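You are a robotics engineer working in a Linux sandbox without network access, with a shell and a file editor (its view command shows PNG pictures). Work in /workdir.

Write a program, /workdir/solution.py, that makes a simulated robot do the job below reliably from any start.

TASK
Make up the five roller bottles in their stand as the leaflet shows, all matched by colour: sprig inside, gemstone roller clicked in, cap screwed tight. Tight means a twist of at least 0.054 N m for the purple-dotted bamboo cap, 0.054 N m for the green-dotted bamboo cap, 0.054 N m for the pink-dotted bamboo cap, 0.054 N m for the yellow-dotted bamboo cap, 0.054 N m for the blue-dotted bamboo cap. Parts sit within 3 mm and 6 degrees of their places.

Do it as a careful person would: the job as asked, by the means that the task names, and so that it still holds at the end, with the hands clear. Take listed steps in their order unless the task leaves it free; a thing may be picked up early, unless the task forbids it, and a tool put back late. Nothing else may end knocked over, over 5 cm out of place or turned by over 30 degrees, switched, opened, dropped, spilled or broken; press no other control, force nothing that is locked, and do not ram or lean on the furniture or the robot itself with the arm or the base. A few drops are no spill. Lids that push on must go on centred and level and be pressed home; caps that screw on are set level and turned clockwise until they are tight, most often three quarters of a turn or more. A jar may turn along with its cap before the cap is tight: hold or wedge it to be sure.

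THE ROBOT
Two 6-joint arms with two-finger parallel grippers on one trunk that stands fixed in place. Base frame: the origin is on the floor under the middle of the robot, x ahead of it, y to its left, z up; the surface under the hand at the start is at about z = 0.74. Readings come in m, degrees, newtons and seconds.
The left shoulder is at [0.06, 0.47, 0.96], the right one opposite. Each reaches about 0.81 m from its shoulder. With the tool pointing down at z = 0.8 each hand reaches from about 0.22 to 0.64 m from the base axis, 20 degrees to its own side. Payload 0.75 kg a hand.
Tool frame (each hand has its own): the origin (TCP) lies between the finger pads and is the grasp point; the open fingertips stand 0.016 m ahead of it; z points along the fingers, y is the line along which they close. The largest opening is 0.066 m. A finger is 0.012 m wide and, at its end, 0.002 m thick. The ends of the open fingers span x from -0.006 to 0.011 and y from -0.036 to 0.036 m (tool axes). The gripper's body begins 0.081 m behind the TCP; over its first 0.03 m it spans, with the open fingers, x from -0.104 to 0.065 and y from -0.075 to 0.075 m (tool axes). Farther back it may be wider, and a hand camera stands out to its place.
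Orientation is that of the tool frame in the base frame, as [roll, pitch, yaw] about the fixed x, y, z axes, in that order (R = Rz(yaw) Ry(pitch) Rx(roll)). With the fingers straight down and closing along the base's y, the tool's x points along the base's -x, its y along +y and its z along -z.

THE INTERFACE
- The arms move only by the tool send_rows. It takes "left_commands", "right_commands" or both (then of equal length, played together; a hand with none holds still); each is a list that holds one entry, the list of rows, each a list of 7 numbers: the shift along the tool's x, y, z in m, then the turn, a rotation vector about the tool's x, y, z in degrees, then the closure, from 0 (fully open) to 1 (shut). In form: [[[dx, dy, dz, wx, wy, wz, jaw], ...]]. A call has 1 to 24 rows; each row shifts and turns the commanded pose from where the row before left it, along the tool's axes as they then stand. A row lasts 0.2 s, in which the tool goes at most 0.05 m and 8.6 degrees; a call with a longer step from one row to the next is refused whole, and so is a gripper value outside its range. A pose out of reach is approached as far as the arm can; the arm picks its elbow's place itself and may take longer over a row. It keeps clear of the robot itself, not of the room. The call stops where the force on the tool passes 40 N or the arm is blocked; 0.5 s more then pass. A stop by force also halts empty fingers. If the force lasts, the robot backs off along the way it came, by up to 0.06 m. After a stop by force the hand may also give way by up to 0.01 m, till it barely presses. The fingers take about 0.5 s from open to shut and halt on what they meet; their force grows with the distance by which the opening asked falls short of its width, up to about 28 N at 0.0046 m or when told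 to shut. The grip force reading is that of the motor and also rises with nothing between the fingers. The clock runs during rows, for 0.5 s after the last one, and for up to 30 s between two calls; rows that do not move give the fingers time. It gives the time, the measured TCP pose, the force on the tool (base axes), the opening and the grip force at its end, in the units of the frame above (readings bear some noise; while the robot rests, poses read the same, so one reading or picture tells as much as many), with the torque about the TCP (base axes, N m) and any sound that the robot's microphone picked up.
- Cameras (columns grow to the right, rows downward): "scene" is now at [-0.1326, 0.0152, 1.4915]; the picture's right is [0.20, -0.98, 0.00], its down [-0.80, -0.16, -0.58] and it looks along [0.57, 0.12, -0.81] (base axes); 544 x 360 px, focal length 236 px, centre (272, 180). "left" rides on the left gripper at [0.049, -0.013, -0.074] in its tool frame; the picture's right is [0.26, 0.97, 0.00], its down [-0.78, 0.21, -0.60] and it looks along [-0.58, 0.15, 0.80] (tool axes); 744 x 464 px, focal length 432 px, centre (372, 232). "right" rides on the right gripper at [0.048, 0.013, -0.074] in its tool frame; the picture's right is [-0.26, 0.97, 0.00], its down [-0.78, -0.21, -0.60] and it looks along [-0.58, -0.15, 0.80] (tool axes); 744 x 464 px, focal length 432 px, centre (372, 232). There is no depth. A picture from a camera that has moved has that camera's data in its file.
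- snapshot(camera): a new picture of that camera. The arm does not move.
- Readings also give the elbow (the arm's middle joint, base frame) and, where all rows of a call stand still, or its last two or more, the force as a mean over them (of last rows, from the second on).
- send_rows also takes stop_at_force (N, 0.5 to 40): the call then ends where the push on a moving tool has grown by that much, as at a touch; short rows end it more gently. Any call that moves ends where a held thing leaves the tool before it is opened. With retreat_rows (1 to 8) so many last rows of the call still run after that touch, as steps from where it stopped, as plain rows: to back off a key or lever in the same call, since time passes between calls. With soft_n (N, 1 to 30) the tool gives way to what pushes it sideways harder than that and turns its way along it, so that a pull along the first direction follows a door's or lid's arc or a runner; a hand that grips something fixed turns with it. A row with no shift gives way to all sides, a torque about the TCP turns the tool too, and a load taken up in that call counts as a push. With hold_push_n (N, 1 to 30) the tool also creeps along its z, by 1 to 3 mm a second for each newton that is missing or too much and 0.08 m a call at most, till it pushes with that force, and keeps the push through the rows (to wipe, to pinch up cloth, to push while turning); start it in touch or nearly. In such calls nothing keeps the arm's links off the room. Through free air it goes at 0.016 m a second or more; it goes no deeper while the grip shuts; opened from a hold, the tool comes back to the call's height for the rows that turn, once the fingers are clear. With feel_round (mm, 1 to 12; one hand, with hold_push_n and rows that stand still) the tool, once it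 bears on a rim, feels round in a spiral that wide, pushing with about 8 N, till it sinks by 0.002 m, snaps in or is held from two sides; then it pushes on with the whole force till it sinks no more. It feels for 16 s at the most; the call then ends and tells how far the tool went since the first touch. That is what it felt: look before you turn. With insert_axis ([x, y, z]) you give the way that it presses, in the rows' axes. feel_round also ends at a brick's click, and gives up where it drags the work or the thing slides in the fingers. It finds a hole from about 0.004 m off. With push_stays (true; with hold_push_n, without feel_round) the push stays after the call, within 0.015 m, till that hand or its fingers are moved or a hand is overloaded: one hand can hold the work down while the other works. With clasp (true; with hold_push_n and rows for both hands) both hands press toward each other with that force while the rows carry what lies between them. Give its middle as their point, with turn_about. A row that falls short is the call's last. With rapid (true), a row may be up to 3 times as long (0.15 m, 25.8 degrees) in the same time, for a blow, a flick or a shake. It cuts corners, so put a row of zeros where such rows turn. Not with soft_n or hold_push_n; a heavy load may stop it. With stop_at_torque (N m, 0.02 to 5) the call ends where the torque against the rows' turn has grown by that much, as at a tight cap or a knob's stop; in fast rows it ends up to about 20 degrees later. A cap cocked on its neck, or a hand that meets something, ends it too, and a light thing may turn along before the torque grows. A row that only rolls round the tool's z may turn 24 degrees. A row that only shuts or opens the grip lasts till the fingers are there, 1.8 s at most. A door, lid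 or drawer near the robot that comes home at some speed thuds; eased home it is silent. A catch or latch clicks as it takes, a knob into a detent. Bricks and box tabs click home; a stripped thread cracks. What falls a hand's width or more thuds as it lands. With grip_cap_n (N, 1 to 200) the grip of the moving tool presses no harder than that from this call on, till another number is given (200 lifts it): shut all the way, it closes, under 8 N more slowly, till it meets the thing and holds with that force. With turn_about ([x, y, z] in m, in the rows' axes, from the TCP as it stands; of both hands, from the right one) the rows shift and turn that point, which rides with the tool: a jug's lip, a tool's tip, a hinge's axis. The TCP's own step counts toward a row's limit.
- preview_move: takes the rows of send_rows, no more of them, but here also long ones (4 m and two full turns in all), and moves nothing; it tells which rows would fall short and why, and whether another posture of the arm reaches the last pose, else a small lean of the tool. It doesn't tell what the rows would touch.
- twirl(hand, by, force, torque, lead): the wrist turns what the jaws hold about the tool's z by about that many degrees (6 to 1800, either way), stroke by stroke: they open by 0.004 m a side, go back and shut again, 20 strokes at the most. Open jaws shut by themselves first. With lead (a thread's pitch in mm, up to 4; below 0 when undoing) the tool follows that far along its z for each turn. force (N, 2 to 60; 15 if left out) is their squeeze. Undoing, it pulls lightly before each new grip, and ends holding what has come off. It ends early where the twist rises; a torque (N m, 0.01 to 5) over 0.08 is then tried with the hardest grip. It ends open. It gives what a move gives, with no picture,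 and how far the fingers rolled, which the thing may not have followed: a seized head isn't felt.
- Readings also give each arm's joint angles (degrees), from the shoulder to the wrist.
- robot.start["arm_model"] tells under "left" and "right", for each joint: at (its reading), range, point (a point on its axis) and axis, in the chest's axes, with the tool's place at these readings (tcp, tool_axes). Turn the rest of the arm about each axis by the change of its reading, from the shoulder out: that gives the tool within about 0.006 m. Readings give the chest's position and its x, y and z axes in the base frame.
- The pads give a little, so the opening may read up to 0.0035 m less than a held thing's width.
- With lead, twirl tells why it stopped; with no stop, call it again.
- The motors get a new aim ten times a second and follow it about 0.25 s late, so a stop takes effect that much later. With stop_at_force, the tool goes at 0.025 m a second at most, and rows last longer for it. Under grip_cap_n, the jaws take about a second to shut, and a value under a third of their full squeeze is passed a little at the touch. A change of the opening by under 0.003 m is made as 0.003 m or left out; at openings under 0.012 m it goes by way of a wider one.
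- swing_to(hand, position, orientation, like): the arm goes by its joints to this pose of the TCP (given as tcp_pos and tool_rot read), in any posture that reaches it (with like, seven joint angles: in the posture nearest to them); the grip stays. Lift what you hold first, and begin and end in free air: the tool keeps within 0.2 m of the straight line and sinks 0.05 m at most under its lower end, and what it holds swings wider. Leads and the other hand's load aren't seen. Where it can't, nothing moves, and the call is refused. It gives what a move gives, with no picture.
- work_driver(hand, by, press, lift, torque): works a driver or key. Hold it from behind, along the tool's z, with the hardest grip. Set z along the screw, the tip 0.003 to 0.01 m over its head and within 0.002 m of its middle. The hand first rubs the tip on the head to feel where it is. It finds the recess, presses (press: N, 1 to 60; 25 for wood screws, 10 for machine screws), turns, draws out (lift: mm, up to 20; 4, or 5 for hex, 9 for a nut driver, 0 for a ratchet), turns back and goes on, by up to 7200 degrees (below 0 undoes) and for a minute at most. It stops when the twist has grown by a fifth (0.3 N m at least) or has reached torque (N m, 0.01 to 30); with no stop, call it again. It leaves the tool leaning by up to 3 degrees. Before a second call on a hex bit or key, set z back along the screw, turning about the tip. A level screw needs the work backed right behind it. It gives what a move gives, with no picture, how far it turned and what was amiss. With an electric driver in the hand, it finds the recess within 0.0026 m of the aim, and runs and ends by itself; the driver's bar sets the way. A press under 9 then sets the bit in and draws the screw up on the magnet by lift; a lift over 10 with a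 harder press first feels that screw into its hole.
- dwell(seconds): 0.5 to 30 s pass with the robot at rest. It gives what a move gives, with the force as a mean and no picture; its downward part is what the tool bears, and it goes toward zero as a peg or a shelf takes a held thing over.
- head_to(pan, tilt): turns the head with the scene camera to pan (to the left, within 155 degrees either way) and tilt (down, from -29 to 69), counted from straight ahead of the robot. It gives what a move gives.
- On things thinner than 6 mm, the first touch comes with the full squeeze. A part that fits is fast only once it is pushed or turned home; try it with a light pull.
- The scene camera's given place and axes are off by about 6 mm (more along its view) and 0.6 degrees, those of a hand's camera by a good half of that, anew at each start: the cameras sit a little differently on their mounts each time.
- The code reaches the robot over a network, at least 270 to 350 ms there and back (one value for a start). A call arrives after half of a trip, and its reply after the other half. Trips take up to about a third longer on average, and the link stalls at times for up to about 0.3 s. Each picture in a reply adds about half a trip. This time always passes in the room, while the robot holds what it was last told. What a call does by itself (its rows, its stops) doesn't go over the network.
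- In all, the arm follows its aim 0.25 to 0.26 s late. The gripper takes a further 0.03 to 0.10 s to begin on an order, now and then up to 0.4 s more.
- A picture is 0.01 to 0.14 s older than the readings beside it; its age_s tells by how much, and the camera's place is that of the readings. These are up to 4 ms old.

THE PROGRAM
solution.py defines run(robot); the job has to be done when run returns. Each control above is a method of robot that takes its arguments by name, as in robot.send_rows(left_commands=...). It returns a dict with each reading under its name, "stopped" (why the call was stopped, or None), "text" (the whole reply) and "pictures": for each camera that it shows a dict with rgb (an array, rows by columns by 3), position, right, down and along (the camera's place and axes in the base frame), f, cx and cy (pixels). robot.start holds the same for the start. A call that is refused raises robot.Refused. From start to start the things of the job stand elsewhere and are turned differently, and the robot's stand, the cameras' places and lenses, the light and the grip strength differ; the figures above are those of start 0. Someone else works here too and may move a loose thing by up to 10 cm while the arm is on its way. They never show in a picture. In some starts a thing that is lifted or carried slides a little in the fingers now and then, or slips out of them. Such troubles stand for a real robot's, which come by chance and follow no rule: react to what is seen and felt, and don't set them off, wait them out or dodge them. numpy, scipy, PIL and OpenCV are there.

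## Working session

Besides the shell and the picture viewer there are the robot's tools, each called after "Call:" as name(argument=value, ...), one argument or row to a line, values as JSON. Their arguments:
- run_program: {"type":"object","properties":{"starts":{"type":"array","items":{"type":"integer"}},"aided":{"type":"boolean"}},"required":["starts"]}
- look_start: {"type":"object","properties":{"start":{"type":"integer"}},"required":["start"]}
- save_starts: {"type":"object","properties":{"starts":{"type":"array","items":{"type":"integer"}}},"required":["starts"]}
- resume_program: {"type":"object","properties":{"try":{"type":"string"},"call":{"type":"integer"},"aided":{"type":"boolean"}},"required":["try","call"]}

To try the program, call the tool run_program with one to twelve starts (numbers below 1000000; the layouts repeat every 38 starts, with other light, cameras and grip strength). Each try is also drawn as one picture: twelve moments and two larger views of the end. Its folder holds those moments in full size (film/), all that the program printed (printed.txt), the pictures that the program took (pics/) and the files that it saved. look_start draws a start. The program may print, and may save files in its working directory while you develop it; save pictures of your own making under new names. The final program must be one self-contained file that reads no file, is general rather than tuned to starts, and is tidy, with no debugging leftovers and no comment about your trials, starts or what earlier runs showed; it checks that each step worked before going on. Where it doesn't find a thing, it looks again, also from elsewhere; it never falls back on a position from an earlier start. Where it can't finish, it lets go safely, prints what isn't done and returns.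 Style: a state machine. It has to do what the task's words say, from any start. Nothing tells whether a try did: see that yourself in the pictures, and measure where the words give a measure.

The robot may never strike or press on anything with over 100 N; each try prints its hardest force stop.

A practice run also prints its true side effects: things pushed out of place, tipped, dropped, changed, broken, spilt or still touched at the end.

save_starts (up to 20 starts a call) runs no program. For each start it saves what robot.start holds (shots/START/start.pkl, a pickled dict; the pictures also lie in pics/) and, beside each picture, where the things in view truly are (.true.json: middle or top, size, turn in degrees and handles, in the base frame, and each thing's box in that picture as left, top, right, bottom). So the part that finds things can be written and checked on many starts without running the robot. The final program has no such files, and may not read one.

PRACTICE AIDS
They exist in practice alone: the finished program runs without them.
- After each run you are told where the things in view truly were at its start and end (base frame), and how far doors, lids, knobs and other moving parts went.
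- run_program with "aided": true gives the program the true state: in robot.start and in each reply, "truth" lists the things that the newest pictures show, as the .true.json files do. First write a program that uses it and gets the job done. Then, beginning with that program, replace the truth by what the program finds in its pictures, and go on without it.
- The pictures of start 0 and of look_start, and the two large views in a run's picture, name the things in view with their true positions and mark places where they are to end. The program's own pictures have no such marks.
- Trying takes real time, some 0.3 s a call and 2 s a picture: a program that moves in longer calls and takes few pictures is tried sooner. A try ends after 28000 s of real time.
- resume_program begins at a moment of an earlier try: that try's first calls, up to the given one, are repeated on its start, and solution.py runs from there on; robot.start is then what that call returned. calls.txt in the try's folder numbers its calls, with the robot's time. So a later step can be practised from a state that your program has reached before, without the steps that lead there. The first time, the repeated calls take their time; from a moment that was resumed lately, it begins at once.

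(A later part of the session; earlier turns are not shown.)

View /workdir/v/g.png

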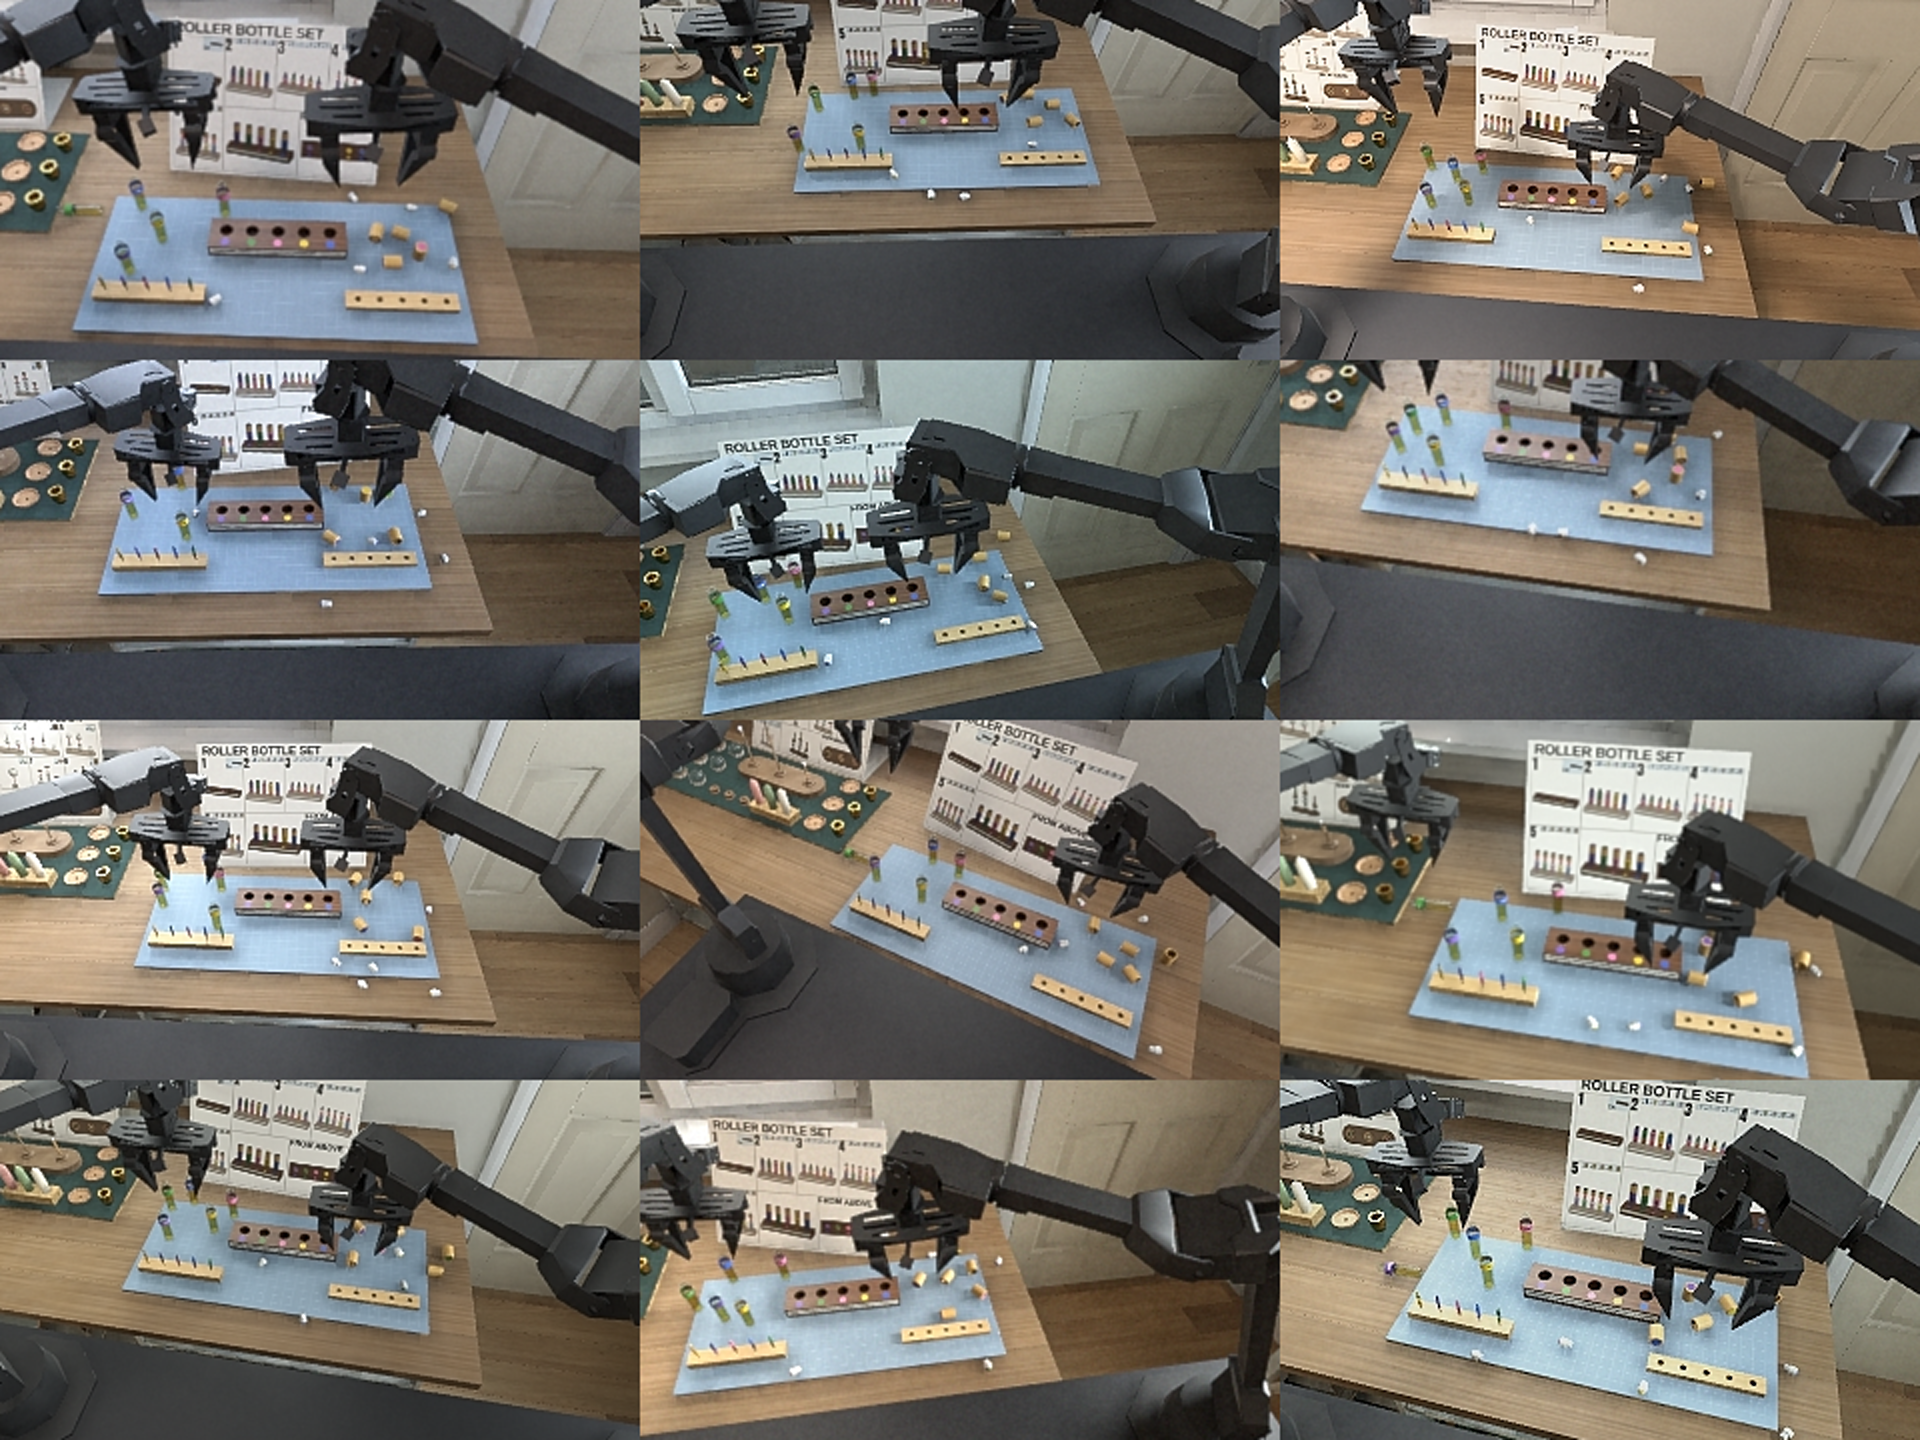

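```bash
cd /workdir; cat > kin0.py <<'E'
import numpy as np, pickle
from scipy.spatial.transform import Rotation as Rot
# derive zero-pose model from arm_model
for s in [0,1,5]:
  d=pickle.load(open(f'shots/{s}/start.pkl','rb'))
  for h in ['left','right']:
    m=d['arm_model'][h]
    P=np.array(m['point']);A=np.array(m['axis']);q=np.radians(m['at'])
    tcp=np.array(m['tcp']);T=np.array(m['tool_axes']).T
    P=P.copy();A=A.copy()
    for i in range(7):
        if i==2: continue
        R=Rot.from_rotvec(-q[i]*A[i]/np.linalg.norm(A[i])).as_matrix()
        for j in range(i+1,7):
            P[j]=P[i]+R@(P[j]-P[i]);A[j]=R@A[j]
        tcp=P[i]+R@(tcp-P[i]);T=R@T
    np.set_printoptions(precision=4,suppress=True)
    if s!=1: print(s,h);print(np.hstack([P,A]));print(tcp);print(T)
E
python3 kin0.py; python3 - <<'E'
import json,pickle
for s in range(38):
    d=json.load(open(f'/workdir/shots/{s}/pics/000_scene.true.json'))['things']
    p=pickle.load(open(f'/workdir/shots/{s}/start.pkl','rb'))
    st=[t for t in d if 'sprig' in t['name'] and 'golden' in t['name']]
    o=None
    for t in d:
        if 'sprig' in t['name']:
            k={'goldenrod':0,'lavender':1,'heather':2,'cornflower':3,'rosemary':4}[t['name'].split()[0]]
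            o=(round(t['centre'][0]+0.115,3),round(t['centre'][1]+0.036*k-0.28,3))
        if 'stand' in t['name']: o=t['centre'][:2]
    odd=[(t['name'][:6]+t['name'][-3:],t['tilt'],t['centre']) for t in d if ('bottle' in t['name'] and t['tilt']!=0) or ('cap' in t['name'] and t['tilt']<80 or t['tilt']>100)]
    print(s,o,len(d),odd)
E
```

```text
0 left
[[ 0.06    0.47   -0.048   0.      0.     -1.    ]
 [ 0.06    0.47   -0.     -0.      1.      0.    ]
 [ 0.06    0.47   -0.      0.      0.      0.    ]
 [ 0.1195  0.47    0.3    -0.      1.     -0.    ]
 [ 0.1195  0.47    0.5001  0.0001  0.     -1.    ]
 [ 0.1195  0.47    0.6001 -0.0001  1.     -0.    ]
 [ 0.1196  0.47    0.7048  0.0001  0.     -1.    ]]
[0.1195 0.47   0.7998]
[[ 1.      0.0007 -0.0009]
 [-0.0007  1.     -0.    ]
 [ 0.001   0.      1.    ]]
0 right
[[ 0.06   -0.47   -0.0481  0.      0.      1.    ]
 [ 0.06   -0.47   -0.     -0.      1.      0.    ]
 [ 0.06   -0.47   -0.      0.      0.      0.    ]
 [ 0.1195 -0.4699  0.3    -0.      1.      0.    ]
 [ 0.1195 -0.47    0.5    -0.     -0.      1.    ]
 [ 0.1196 -0.47    0.6     0.      1.     -0.    ]
 [ 0.1195 -0.47    0.7048 -0.0001  0.      1.    ]]
[ 0.1195 -0.47    0.7998]
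[[ 1.     -0.0007 -0.0009]
 [ 0.0007  1.      0.    ]
 [ 0.0008  0.      1.    ]]
5 left
[[ 0.06    0.47   -0.048   0.      0.     -1.    ]
 [ 0.06    0.47    0.     -0.      1.      0.    ]
 [ 0.06    0.47    0.      0.      0.      0.    ]
 [ 0.1195  0.47    0.3    -0.      1.     -0.    ]
 [ 0.1195  0.47    0.5    -0.      0.0001 -0.9999]
 [ 0.1195  0.47    0.6    -0.      1.      0.    ]
 [ 0.1195  0.47    0.7047  0.0001  0.0001 -1.    ]]
[0.1194 0.47   0.7997]
[[ 1.      0.0007 -0.0009]
 [-0.0007  1.     -0.0001]
 [ 0.0009  0.      1.    ]]
5 right
[[ 0.06   -0.47   -0.0481  0.      0.      1.    ]
 [ 0.06   -0.47    0.     -0.      1.      0.    ]
 [ 0.06   -0.47    0.      0.      0.      0.    ]
 [ 0.1195 -0.4699  0.3    -0.      1.     -0.    ]
 [ 0.1195 -0.47    0.4999 -0.      0.      1.    ]
 [ 0.1195 -0.4699  0.6    -0.0001  1.     -0.0001]
 [ 0.1195 -0.4699  0.7047 -0.      0.0001  1.    ]]
[ 0.1194 -0.4699  0.7997]
[[ 1.     -0.0008 -0.0008]
 [ 0.0008  1.      0.0001]
 [ 0.0008 -0.0001  1.    ]]
0 [0.465, -0.015] 16 []
1 (0.415, -0.015) 16 []
2 (0.415, 0.035) 16 [('rosematle', 90, [0.475, 0.414, 0.752]), ('pink-dcap', 0, [0.395, -0.215, 0.764])]
3 (0.515, -0.065) 16 []
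4 [0.465, 0.085] 16 []
5 (0.515, 0.035) 16 []
6 (0.465, -0.015) 16 []
7 (0.515, 0.135) 16 [('pink-dcap', 0, [0.495, -0.115, 0.764])]
8 (0.515, 0.035) 16 []
9 [0.415, 0.135] 16 [('rosematle', 90, [0.432, 0.513, 0.751]), ('green-cap', 180, [0.474, -0.209, 0.755])]
10 [0.515, 0.035] 16 [('rosematle', 90, [0.582, 0.405, 0.752]), ('purplecap', 0, [0.56, -0.13, 0.764])]
11 (0.515, 0.135) 16 []
12 [0.465, 0.085] 16 []
13 (0.515, 0.135) 16 [('lavendtle', 90, [0.484, 0.5, 0.752]), ('purplecap', 0, [0.56, -0.03, 0.764])]
14 (0.515, 0.035) 16 []
15 (0.465, -0.115) 16 []
16 (0.515, 0.035) 16 [('purplecap', 0, [0.56, -0.13, 0.764])]
17 (0.465, 0.135) 16 [('purplecap', 0, [0.51, -0.03, 0.764])]
18 (0.515, -0.065) 16 [('lavendtle', 90, [0.449, 0.306, 0.752])]
19 (0.515, 0.085) 16 []
20 (0.515, 0.035) 16 []
21 (0.515, 0.035) 16 [('green-cap', 0, [0.565, -0.24, 0.764])]
22 [0.465, 0.035] 16 [('heathetle', 90, [0.616, 0.198, 0.751]), ('green-cap', 0, [0.515, -0.24, 0.764]), ('blue-dcap', 0, [0.44, -0.155, 0.764])]
23 (0.515, 0.035) 16 [('cornfltle', 47, [0.649, 0.231, 0.777])]
24 (0.515, 0.035) 16 [('purplecap', 0, [0.56, -0.13, 0.764])]
25 (0.515, -0.015) 16 [('purplecap', 0, [0.56, -0.18, 0.764])]
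26 (0.515, 0.035) 16 []
27 (0.515, 0.085) 16 []
28 (0.515, 0.035) 16 [('purplecap', 0, [0.56, -0.13, 0.764])]
29 (0.515, 0.035) 16 []
30 (0.465, 0.085) 16 [('purplecap', 0, [0.51, -0.08, 0.764])]
31 (0.515, 0.035) 16 []
32 [0.515, 0.035] 16 [('yellowcap', 0, [0.57, -0.185, 0.764])]
33 [0.465, -0.215] 16 []
34 (0.515, 0.035) 16 [('green-cap', 0, [0.565, -0.24, 0.764])]
35 (0.515, 0.035) 16 [('purplecap', 0, [0.56, -0.13, 0.764]), ('green-cap', 0, [0.565, -0.24, 0.764]), ('pink-dcap', 0, [0.495, -0.215, 0.764])]
36 [0.515, 0.085] 16 []
37 [0.465, 0.085] 16 [('yellowcap', 0, [0.52, -0.135, 0.764])]
```

```bash
mkdir -p /workdir/src && cd /workdir && cat > src/a_kin.py <<'E'
import numpy as np
import cv2
from scipy.spatial.transform import Rotation

UP = np.array([0.0, 0.0, 1.0])
SHOULDER = {"left": np.array([0.06, 0.47, 0.96]), "right": np.array([0.06, -0.47, 0.96])}
MIRROR = {"left": -1.0, "right": 1.0}
UPPER, FORE, HAND = np.hypot(0.0595, 0.3), 0.3, 0.1998
BEND = np.degrees(np.arctan2(0.0595, 0.3))
LOW = np.array([-175.0, -104.0, 2.0, -175.0, -105.0, -175.0])
HIGH = np.array([175.0, 70.0, 178.0, 175.0, 126.0, 175.0])


def unit(v):
    v = np.asarray(v, float)
    return v / (np.linalg.norm(v) + 1e-12)


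def turn(axis, degrees):
    return Rotation.from_rotvec(unit(axis) * np.radians(degrees)).as_matrix()


def rot_y(degrees):
    c, s = np.cos(np.radians(degrees)), np.sin(np.radians(degrees))
    return np.array([[c, 0, s], [0, 1, 0], [-s, 0, c]])


def rot_z(degrees):
    c, s = np.cos(np.radians(degrees)), np.sin(np.radians(degrees))
    return np.array([[c, -s, 0], [s, c, 0], [0, 0, 1]])


def rotvec(R):
    return Rotation.from_matrix(R).as_rotvec(degrees=True)


def from_rotvec(w):
    return Rotation.from_rotvec(w, degrees=True).as_matrix()


def pose(R, p):
    T = np.eye(4)
    T[:3, :3], T[:3, 3] = R, p
    return T


def inverse(T):
    return pose(T[:3, :3].T, -T[:3, :3].T @ T[:3, 3])


def apply(T, p):
    return np.asarray(p) @ T[:3, :3].T + T[:3, 3]


def forward(side, q):
    s = MIRROR[side]
    R1 = rot_z(s * q[0])
    elbow = SHOULDER[side] + R1 @ rot_y(q[1]) @ [0.0595, 0, 0.3]
    R3 = R1 @ rot_y(q[1] + q[2])
    wrist = elbow + R3[:, 2] * FORE
    R = R3 @ rot_z(s * q[3]) @ rot_y(q[4]) @ rot_z(s * q[5])
    return pose(R, wrist + R[:, 2] * HAND)


def joints_for(side, T):
    """Both wrist postures (elbow up) for a tool pose; empty if it is out of reach."""
    s = MIRROR[side]
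    w = T[:3, 3] - T[:3, 2] * HAND - SHOULDER[side]
    d = np.linalg.norm(w)
    c = (d * d - UPPER ** 2 - FORE ** 2) / (2 * UPPER * FORE)
    if abs(c) > 1:
        return []
    knee = np.arccos(c)
    q1 = np.degrees(np.arctan2(w[1], w[0]))
    lean = np.arctan2(np.hypot(w[0], w[1]), w[2]) - np.arctan2(FORE * np.sin(knee), UPPER + FORE * c)
    q2, q3 = np.degrees(lean) - BEND, np.degrees(knee) + BEND
    M = (rot_z(q1) @ rot_y(q2 + q3)).T @ T[:3, :3]
    out = []
    for flip in (1, -1):
        q5 = flip * np.degrees(np.arccos(np.clip(M[2, 2], -1, 1)))
        q4 = np.degrees(np.arctan2(flip * M[1, 2], flip * M[0, 2]))
        q6 = np.degrees(np.arctan2(flip * M[2, 1], -flip * M[2, 0]))
        out.append(np.array([s * q1, q2, q3, s * q4, q5, s * q6]))
    return out


def tool_axes(heading, lean, roll=0.0):
    """Fingers leaning `lean` degrees from straight down toward `heading`; roll 0 has the camera underneath."""
    return rot_z(heading) @ rot_y(180 - lean) @ rot_z(roll)
E
cat > src/x1.py <<'E'
import time, pickle
def rd(r,side):
    return pose(Rotation.from_euler('xyz',r[side+'_tool_rot'],degrees=True).as_matrix(),r[side+'_tcp_pos'])
def rows_to(A,B,jaw,step=0.04,ang=8):
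    d=np.linalg.norm(B[:3,3]-A[:3,3]); w=rotvec(A[:3,:3].T@B[:3,:3])
    n=int(max(1,np.ceil(d/step),np.ceil(np.linalg.norm(w)/ang)))
    rows=[];cur=A
    for i in range(1,n+1):
        nx=pose(A[:3,:3]@from_rotvec(w*i/n),A[:3,3]+(B[:3,3]-A[:3,3])*i/n)
        D=inverse(cur)@nx
        rows.append([float(x) for x in list(D[:3,3])+list(rotvec(D[:3,:3]))+[jaw]]);cur=nx
    return rows
def run(robot):
    import os,sys
    print(os.getcwd(),os.listdir('.'),dir(robot))
    r=robot.start
    print(r['truth'] if 'truth' in r else None)
    cmd={s:rd(r,s) for s in ('left','right')}
    log=[]
    def go(side,T,jaw=0,name=''):
        rows=rows_to(cmd[side],T,jaw); cmd[side]=T
        print('IK',[q.round(0) for q in joints_for(side,T)][:1])
        while rows:
            t=time.time()
            r=robot.send_rows(**{side+'_commands':[rows[:24]]}); rows=rows[24:]
            print('time',time.time()-t,list(r['pictures']))
        M=rd(r,side)
        print(name,'err',((M[:3,3]-T[:3,3])*1000).round(1),rotvec(M[:3,:3]@T[:3,:3].T).round(2),r[side+'_ft_force'],r['clock'])
        return r
    r=go('left',pose(tool_axes(-30,30),[0.55,0.05,0.98]),name='leaf')
    print(r['text']); print({k:v for k,v in r.items() if k not in('pictures','text')})
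    s=robot.snapshot(camera='left'); print(s['text'],s.keys())
    r=go('left',pose(tool_axes(-10,30),[0.58,0.05,0.92]),name='leaf');robot.snapshot(camera='left')
    r=go('left',pose(tool_axes(-10,30),[0.58,0.08,1.02]),name='leaf');robot.snapshot(camera='left')
    r=go('left',pose(tool_axes(-30,20),[0.38,0.21,0.95]),name='up')
    r=go('left',pose(tool_axes(-30,20),[0.39,0.2,0.86]),name='bottle');robot.snapshot(camera='left')
    r=go('left',pose(tool_axes(-30,20),[0.33,0.21,0.86]),name='sprig')
    r=go('left',pose(tool_axes(-30,30),[0.32,0.21,0.81]),name='sprig');robot.snapshot(camera='left')
    r=go('left',pose(tool_axes(-30,0),[0.33,0.25,1.0]),name='sprig')
    r=go('right',pose(tool_axes(10,20),[0.56,-0.29,0.95]),name='roller')
    r=go('right',pose(tool_axes(10,20),[0.585,-0.29,0.80]),name='roller');robot.snapshot(camera='right')
    r=go('right',pose(tool_axes(10,10),[0.38,-0.22,0.86]),name='cap');robot.snapshot(camera='right')
    r=go('right',pose(tool_axes(30,10),[0.39,-0.18,0.80]),name='cap');robot.snapshot(camera='right')
    r=go('right',pose(tool_axes(30,10),[0.43,-0.05,0.86]),name='stand');robot.snapshot(camera='right')
    r=go('right',pose(tool_axes(30,10),[0.43,-0.05,0.86]),jaw=1,name='stand');robot.snapshot(camera='right')
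    print(r['text'])
    r=go('right',pose(tool_axes(30,10),[0.3,-0.25,1.0]),name='stand')
    r=robot.head_to(pan=0,tilt=45);print(r['text'],list(r['pictures']));robot.snapshot(camera='scene')
E
cat src/a_kin.py src/x1.py > solution.py
```

```text
(no output)
```

Call:
run_program(
  starts=[0],
  aided=true,
)

```text
start 0: the program ran to its end; ended at 35 s after 27 calls; force stops 0; side effects: none; picture: runs/004_start0/film.png
truly, at the start (base frame, m): lavender roller bottle middle [0.364, 0.353, 0.784], turned 82.0 degrees; rosemary roller bottle middle [0.614, 0.228, 0.784], turned 82.0 degrees; heather roller bottle middle [0.529, 0.145, 0.793], turned 61.0 degrees; goldenrod roller bottle middle [0.408, 0.192, 0.793], turned 128.0 degrees; goldenrod sprig middle [0.35, 0.265, 0.78], turned -90.0 degrees; cornflower roller bottle middle [0.561, 0.19, 0.793], turned 174.0 degrees; amethyst roller ball middle [0.594, -0.289, 0.747], turned -38.0 degrees; purple-dotted bamboo cap middle [0.482, -0.181, 0.761], turned -63.0 degrees; green-dotted bamboo cap middle [0.492, -0.277, 0.761], turned 45.0 degrees; pink-dotted bamboo cap middle [0.408, -0.273, 0.761], turned -25.0 degrees; yellow-dotted bamboo cap middle [0.547, -0.211, 0.761], turned 98.0 degrees; blue-dotted bamboo cap middle [0.39, -0.175, 0.761], turned -153.0 degrees; roller bottle stand middle [0.465, -0.015, 0.763], turned -90.0 degrees; blue work board middle [0.425, -0.015, 0.753], turned -90.0 degrees; candle cup middle [0.53, 0.445, 0.766], turned -90.0 degrees; candle cup middle [0.61, 0.445, 0.766], turned -90.0 degrees
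truly, at the end (base frame, m): lavender roller bottle middle [0.364, 0.353, 0.784], turned 82.0 degrees; lavender sprig middle [0.348, 0.227, 0.78], turned -99.0 degrees; rosemary roller bottle middle [0.614, 0.228, 0.784], turned 82.0 degrees; heather roller bottle middle [0.529, 0.145, 0.793], turned 61.0 degrees; heather sprig middle [0.35, 0.193, 0.78], turned -90.0 degrees; goldenrod roller bottle middle [0.408, 0.192, 0.793], turned 128.0 degrees; goldenrod sprig middle [0.35, 0.265, 0.78], turned -90.0 degrees; cornflower roller bottle middle [0.561, 0.19, 0.793], turned 174.0 degrees; cornflower sprig middle [0.35, 0.157, 0.78], turned -90.0 degrees; amethyst roller ball middle [0.594, -0.289, 0.747], turned -38.0 degrees; purple-dotted bamboo cap middle [0.482, -0.181, 0.761], turned -63.0 degrees; jade roller ball middle [0.335, -0.063, 0.756], turned 136.0 degrees; green-dotted bamboo cap middle [0.492, -0.277, 0.761], turned 45.0 degrees; pink-dotted bamboo cap middle [0.408, -0.273, 0.761], turned -25.0 degrees; yellow-dotted bamboo cap middle [0.547, -0.211, 0.761], turned 98.0 degrees; blue-dotted bamboo cap middle [0.39, -0.175, 0.761], turned -153.0 degrees
rr [-5.5 -2.3  0.6] [ 0.33  0.87 -0.33] [-3.3, -1.7, -0.6] 19.5
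IK [array([20., 40., 84., -6., 37., 14.])]
time 0.8117961883544922 []
roller err [-4.   2.8 -1.3] [0.51 0.9  0.23] [-3.9, -1.5, 0.1] 21.2
IK [array([ 40.,  15., 112.,  -7.,  45.,  35.])]
time 1.015063762664795 []
cap err [ 3.8  2.9 -1.9] [0.18 0.13 0.13] [1.8, 2.5, -1.5] 23.8
IK [array([ 42.,  26., 107.,  -4.,  37.,  15.])]
time 0.7715334892272949 []
cap err [-1.7 -1.2  3.1] [ 0.04  0.14 -0.38] [-1.3, -1.2, 0.8] 25.7
IK [array([50., 41., 67., -4., 63., 21.])]
time 0.9043819904327393 []
stand err [-1.5 -0.8  1.9] [0.22 0.01 0.03] [-3.0, -3.7, -0.1] 28.0
IK [array([50., 41., 67., -4., 63., 21.])]
time 0.6853444576263428 []
stand err [-1.1 -0.6  2.1] [-0.09 -0.05 -0.02] [-3.0, -3.2, -1.1] 30.0
clock: 30.0
left_tcp_pos: [0.3282, 0.2426, 0.9726]
left_tool_rot: [179.8, 0.0, 150.0]
left_ft_force: [0.1, -0.9, -1.6]
left_mean force: [0.16, -0.33, -0.88]
left_ft_torque: [0.03, -0.05, 0.01]
left_width: 0.0659
left_gripper_force: 0.0
left_joint angles: [40.4, 1.0, 0.0, 105.8, -0.2, 73.3, 10.5]
left_elbow: [0.1088, 0.4278, 1.2589]
right_tcp_pos: [0.4289, -0.0506, 0.8621]
right_tool_rot: [-179.9, 10.0, -150.0]
right_ft_force: [-3.0, -3.2, -1.1]
right_mean force: [-3.06, -3.44, -0.07]
right_ft_torque: [0.08, -0.03, -0.05]
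right_width: 0.0
right_gripper_force: 20.7
right_joint angles: [49.9, 40.4, 0.0, 67.2, -3.9, 63.0, 21.3]
right_elbow: [0.215, -0.286, 1.1499]
right joints allow a turn about the tool's z of: [150.0, -190.0]
chest position: [0.0001, 0.0001, 0.96]
chest axes: [[1.0, 0.0, 0.0], [0.0, 1.0, 0.0], [0.0, 0.0, 1.0]]
head pan, tilt: [11.5, 54.5]
IK [array([ 44., -11., 115.,  -3.,  67.,  15.])]
time 1.0313665866851807 []
stand err [ 1.6  2.4 -1. ] [ 0.54 -0.15 -0.03] [2.0, 3.2, 0.2] 32.8
clock: 34.2
left_tcp_pos: [0.3282, 0.2425, 0.9732]
left_tool_rot: [179.8, 0.1, 150.1]
left_ft_force: [-0.3, 0.1, -0.1]
left_ft_torque: [0.01, -0.03, 0.02]
left_width: 0.0659
left_gripper_force: 0.0
left_joint angles: [40.4, 0.9, 0.0, 105.8, -0.2, 73.3, 10.5]
left_elbow: [0.1088, 0.4278, 1.2589]
right_tcp_pos: [0.3009, -0.2483, 0.9986]
right_tool_rot: [179.6, 10.2, -150.0]
right_ft_force: [1.9, 1.8, 0.4]
right_ft_torque: [0.06, -0.09, 0.0]
right_width: 0.0659
right_gripper_force: 0.1
right_joint angles: [43.9, -11.0, 0.0, 114.7, -2.3, 66.4, 14.6]
right_elbow: [0.0608, -0.4691, 1.2659]
chest position: [0.0001, 0.0001, 0.96]
chest axes: [[1.0, 0.0, 0.0], [0.0, 1.0, 0.0], [0.0, 0.0, 1.0]]
head pan, tilt: [-0.1, 45.0] []
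```

```bash
cd /workdir; ls runs/004_start0 runs/004_start0/pics; head -c 7000 runs/004_start0/printed.txt | cut -c1-900; cat runs/004_start0/calls.txt | head -8
```

```text
runs/004_start0:
calls.txt
film
film.png
pics
printed.txt
solution.py

runs/004_start0/pics:
000_left.json
000_left.png
000_right.json
000_right.png
000_scene.json
000_scene.png
002_left.json
002_left.png
004_left.json
004_left.png
007_left.json
007_left.png
010_left.json
010_left.png
014_left.json
014_left.png
019_right.json
019_right.png
021_right.json
021_right.png
024_right.json
024_right.png
026_right.json
026_right.png
028_right.json
028_right.png
032_scene.json
032_scene.png
/workdir/runs/004_start0 ['.link', 'solution.py', 'printed.txt', 'pics'] ['Refused', '__class__', '__delattr__', '__dict__', '__dir__', '__doc__', '__eq__', '__firstlineno__', '__format__', '__ge__', '__getattr__', '__getattribute__', '__getstate__', '__gt__', '__hash__', '__init__', '__init_subclass__', '__le__', '__lt__', '__module__', '__ne__', '__new__', '__reduce__', '__reduce_ex__', '__repr__', '__setattr__', '__sizeof__', '__static_attributes__', '__str__', '__subclasshook__', '__weakref__', '_answer', '_n', 'start']
[{'name': 'lavender roller bottle', 'centre': [0.364, 0.353, 0.784], 'size': [0.023, 0.023, 0.088], 'yaw': 82.0, 'tilt': 0, 'foot_top_z': [0.74, 0.828]}, {'name': 'rosemary roller bottle', 'centre': [0.614, 0.228, 0.784], 'size': [0.023, 0.023, 0.088], 'yaw': 82.0, 'tilt': 0, 'foot_top_z': [0.74, 0.828]}, {'name': 'heather roller bottle', 'centre': [0.529, 0.145, 0.793], 'size': [0.023, 0.023, 0.088], 'yaw': 61.0, 'tilt': 0, 'foot_top_z': [0.749, 0.837]}, {'name': 'goldenrod roller bottle', 'centre': [0.408, 0.192, 0.793], 'size': [0.023, 0.023, 0.088], 'yaw': 128.0, 'tilt': 0, 'foot_top_z': [0.749, 0.837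]}, {'name': 'goldenrod sprig', 'centre': [0.35, 0.265, 0.78], 'size': [0.007, 0.007, 0.062], 'yaw': -90.0, 'tilt': 0, 'foot_top_z': [0.749, 0.811]}, {'name': 'cornflower roller bottle', 'centre': [0.561, 0.19, 0.793], 'size': [0.023, 0.023, 0.088], 'yaw': 174.0, 'tilt': 0, 'foot_top_z':
IK [array([43., 43., 44., -7., 63., 14.])]
time 0.9674818515777588 []
leaf err [-1.8  1.7 -2.2] [0.32 0.74 0.15] [-3.0, 3.3, -0.6] 2.1
clock: 2.1
left_tcp_pos: [0.5482, 0.0517, 0.9778]
left_tool_rot: [-179.9, 29.2, 150.2]
left_ft_force: [-3.0, 3.3, -0.6]
left_ft_torque: [0.01, 0.04, -0.01]
left_width: 0.0659
left_gripper_force: 0.0
left_joint angles: [42.5, 42.9, 0.0, 44.7, -6.8, 64.0, 14.1]
left_elbow: [0.243, 0.3029, 1.139]
right_tcp_pos: [0.3338, -0.1123, 1.0231]
right_tool_rot: [-179.3, -0.6, -179.7]
right_ft_force: [0.8, 0.9, 1.4]
right_ft_torque: [-0.09, 0.02, 0.01]
right_width: 0.0659
right_gripper_force: 0.0
right_joint angles: [52.5, 18.9, 0.0, 71.4, 0.1, 90.6, 52.2]
right_elbow: [0.1531, -0.3482, 1.224]
left joints allow a turn about the tool's z of: [190.0, -160.0]
chest position: [0.0001, 0.0001, 0.96]
chest axes: [[1.0, 0.0, 0.0], [0.0, 1.0, 0.0], [0.0, 0.0, 1.0]]
head pan, tilt: [11.5, 54.5]
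{'stopped': None, 'clock': 2.1, 'left_tcp_pos': [0.5482, 0.0517, 0.9778], 'left_tool_rot': [-179.9, 29.2, 150.2], 'left_ft_force': [-3.0, 3.3, -0.6], 'left_ft_torque': [0.01, 0.04, -0.01], 'left_width': 0.0659, 'left_gripper_force': 0.0, 'left_joint angles': [42.5, 42.9, 0.0, 44.7, -6.8, 64.0, 14.1], 'left_elbow': [0.243, 0.3029, 1.139], 'right_tcp_pos': [0.3338, -0.1123, 1.0231], 'right_tool_rot': [-179.3, -0.6, -179.7], 'right_ft_force': [0.8, 0.9, 1.4], 'right_ft_torque': [-0.09, 0.02, 0.01], 'right_width': 0.0659, 'right_gripper_force': 0.0, 'right_joint angles': [52.5, 18.9, 0.0, 71.4, 0.1, 90.6, 52.2], 'right_elbow': [0.1531, -0.3482, 1.224], "left joints allow a turn about the tool's z of": [190.0, -160.0], 'chest position': [0.0001, 0.0001, 0.96], 'chest axes': [[1.0, 0.0, 0.0], [0.0, 1.0, 0.0], [0.0, 0.0, 1.0]], 'head pan, tilt': [11.5, 54.5], 'truth': [{'name': 'lavender roller
1 2.1 s send_rows
2 2.5 s snapshot
3 4.2 s send_rows
4 4.6 s snapshot
5 6.2 s send_rows
6 6.7 s snapshot
7 9.3 s send_rows
8 10.8 s send_rows
```

```bash
cd /workdir; cat > mont.py <<'E'
import sys,cv2,numpy as np,glob
def mont(files,out,cols=2,scale=1.0,crop=None,rot=False,label=True):
    ims=[]
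    for f in files:
        i=cv2.imread(f) if isinstance(f,str) else f
        if crop: i=i[crop[1]:crop[3],crop[0]:crop[2]]
        if rot: i=i[::-1,::-1]
        i=cv2.resize(i,None,fx=scale,fy=scale,interpolation=cv2.INTER_CUBIC if scale>=1 else cv2.INTER_AREA)
        if label and isinstance(f,str): cv2.putText(i,f.split('/')[-1][:-4],(3,14),0,0.5,(0,255,255),1)
        ims.append(i)
    h=max(i.shape[0] for i in ims);w=max(i.shape[1] for i in ims)
    ims=[cv2.copyMakeBorder(i,0,h-i.shape[0],0,w-i.shape[1],0) for i in ims]
    while len(ims)%cols: ims.append(np.zeros_like(ims[0]))
    cv2.imwrite(out,np.vstack([np.hstack(ims[k:k+cols]) for k in range(0,len(ims),cols)]))
if __name__=='__main__':
    # mont.py run cols scale crop ids...
    run=sorted(glob.glob(f'runs/{sys.argv[1]}*'))[-1];cols=int(sys.argv[2]);sc=float(sys.argv[3])
    crop=None if sys.argv[4]=='-' else [int(x) for x in sys.argv[4].split(',')]
    fs=[]
    for a in sys.argv[5:]:
        fs+=sorted(glob.glob(f'{run}/pics/{a}*.png')) or sorted(glob.glob(f'{run}/{a}*.png'))
    mont(fs,'v/m.png',cols,sc,crop)
E
python3 -c "
from mont import *
p='runs/004_start0/pics/'
mont([p+'002_left.png',p+'004_left.png',p+'007_left.png',p+'032_scene.png'],'v/m.png',2,1.3,rot=True)
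mont([p+x+'.png' for x in ['010_left','014_left','019_right','021_right','024_right','028_right']],'v/m2.png',2,1.2)
"
```

```text
(no output)
```

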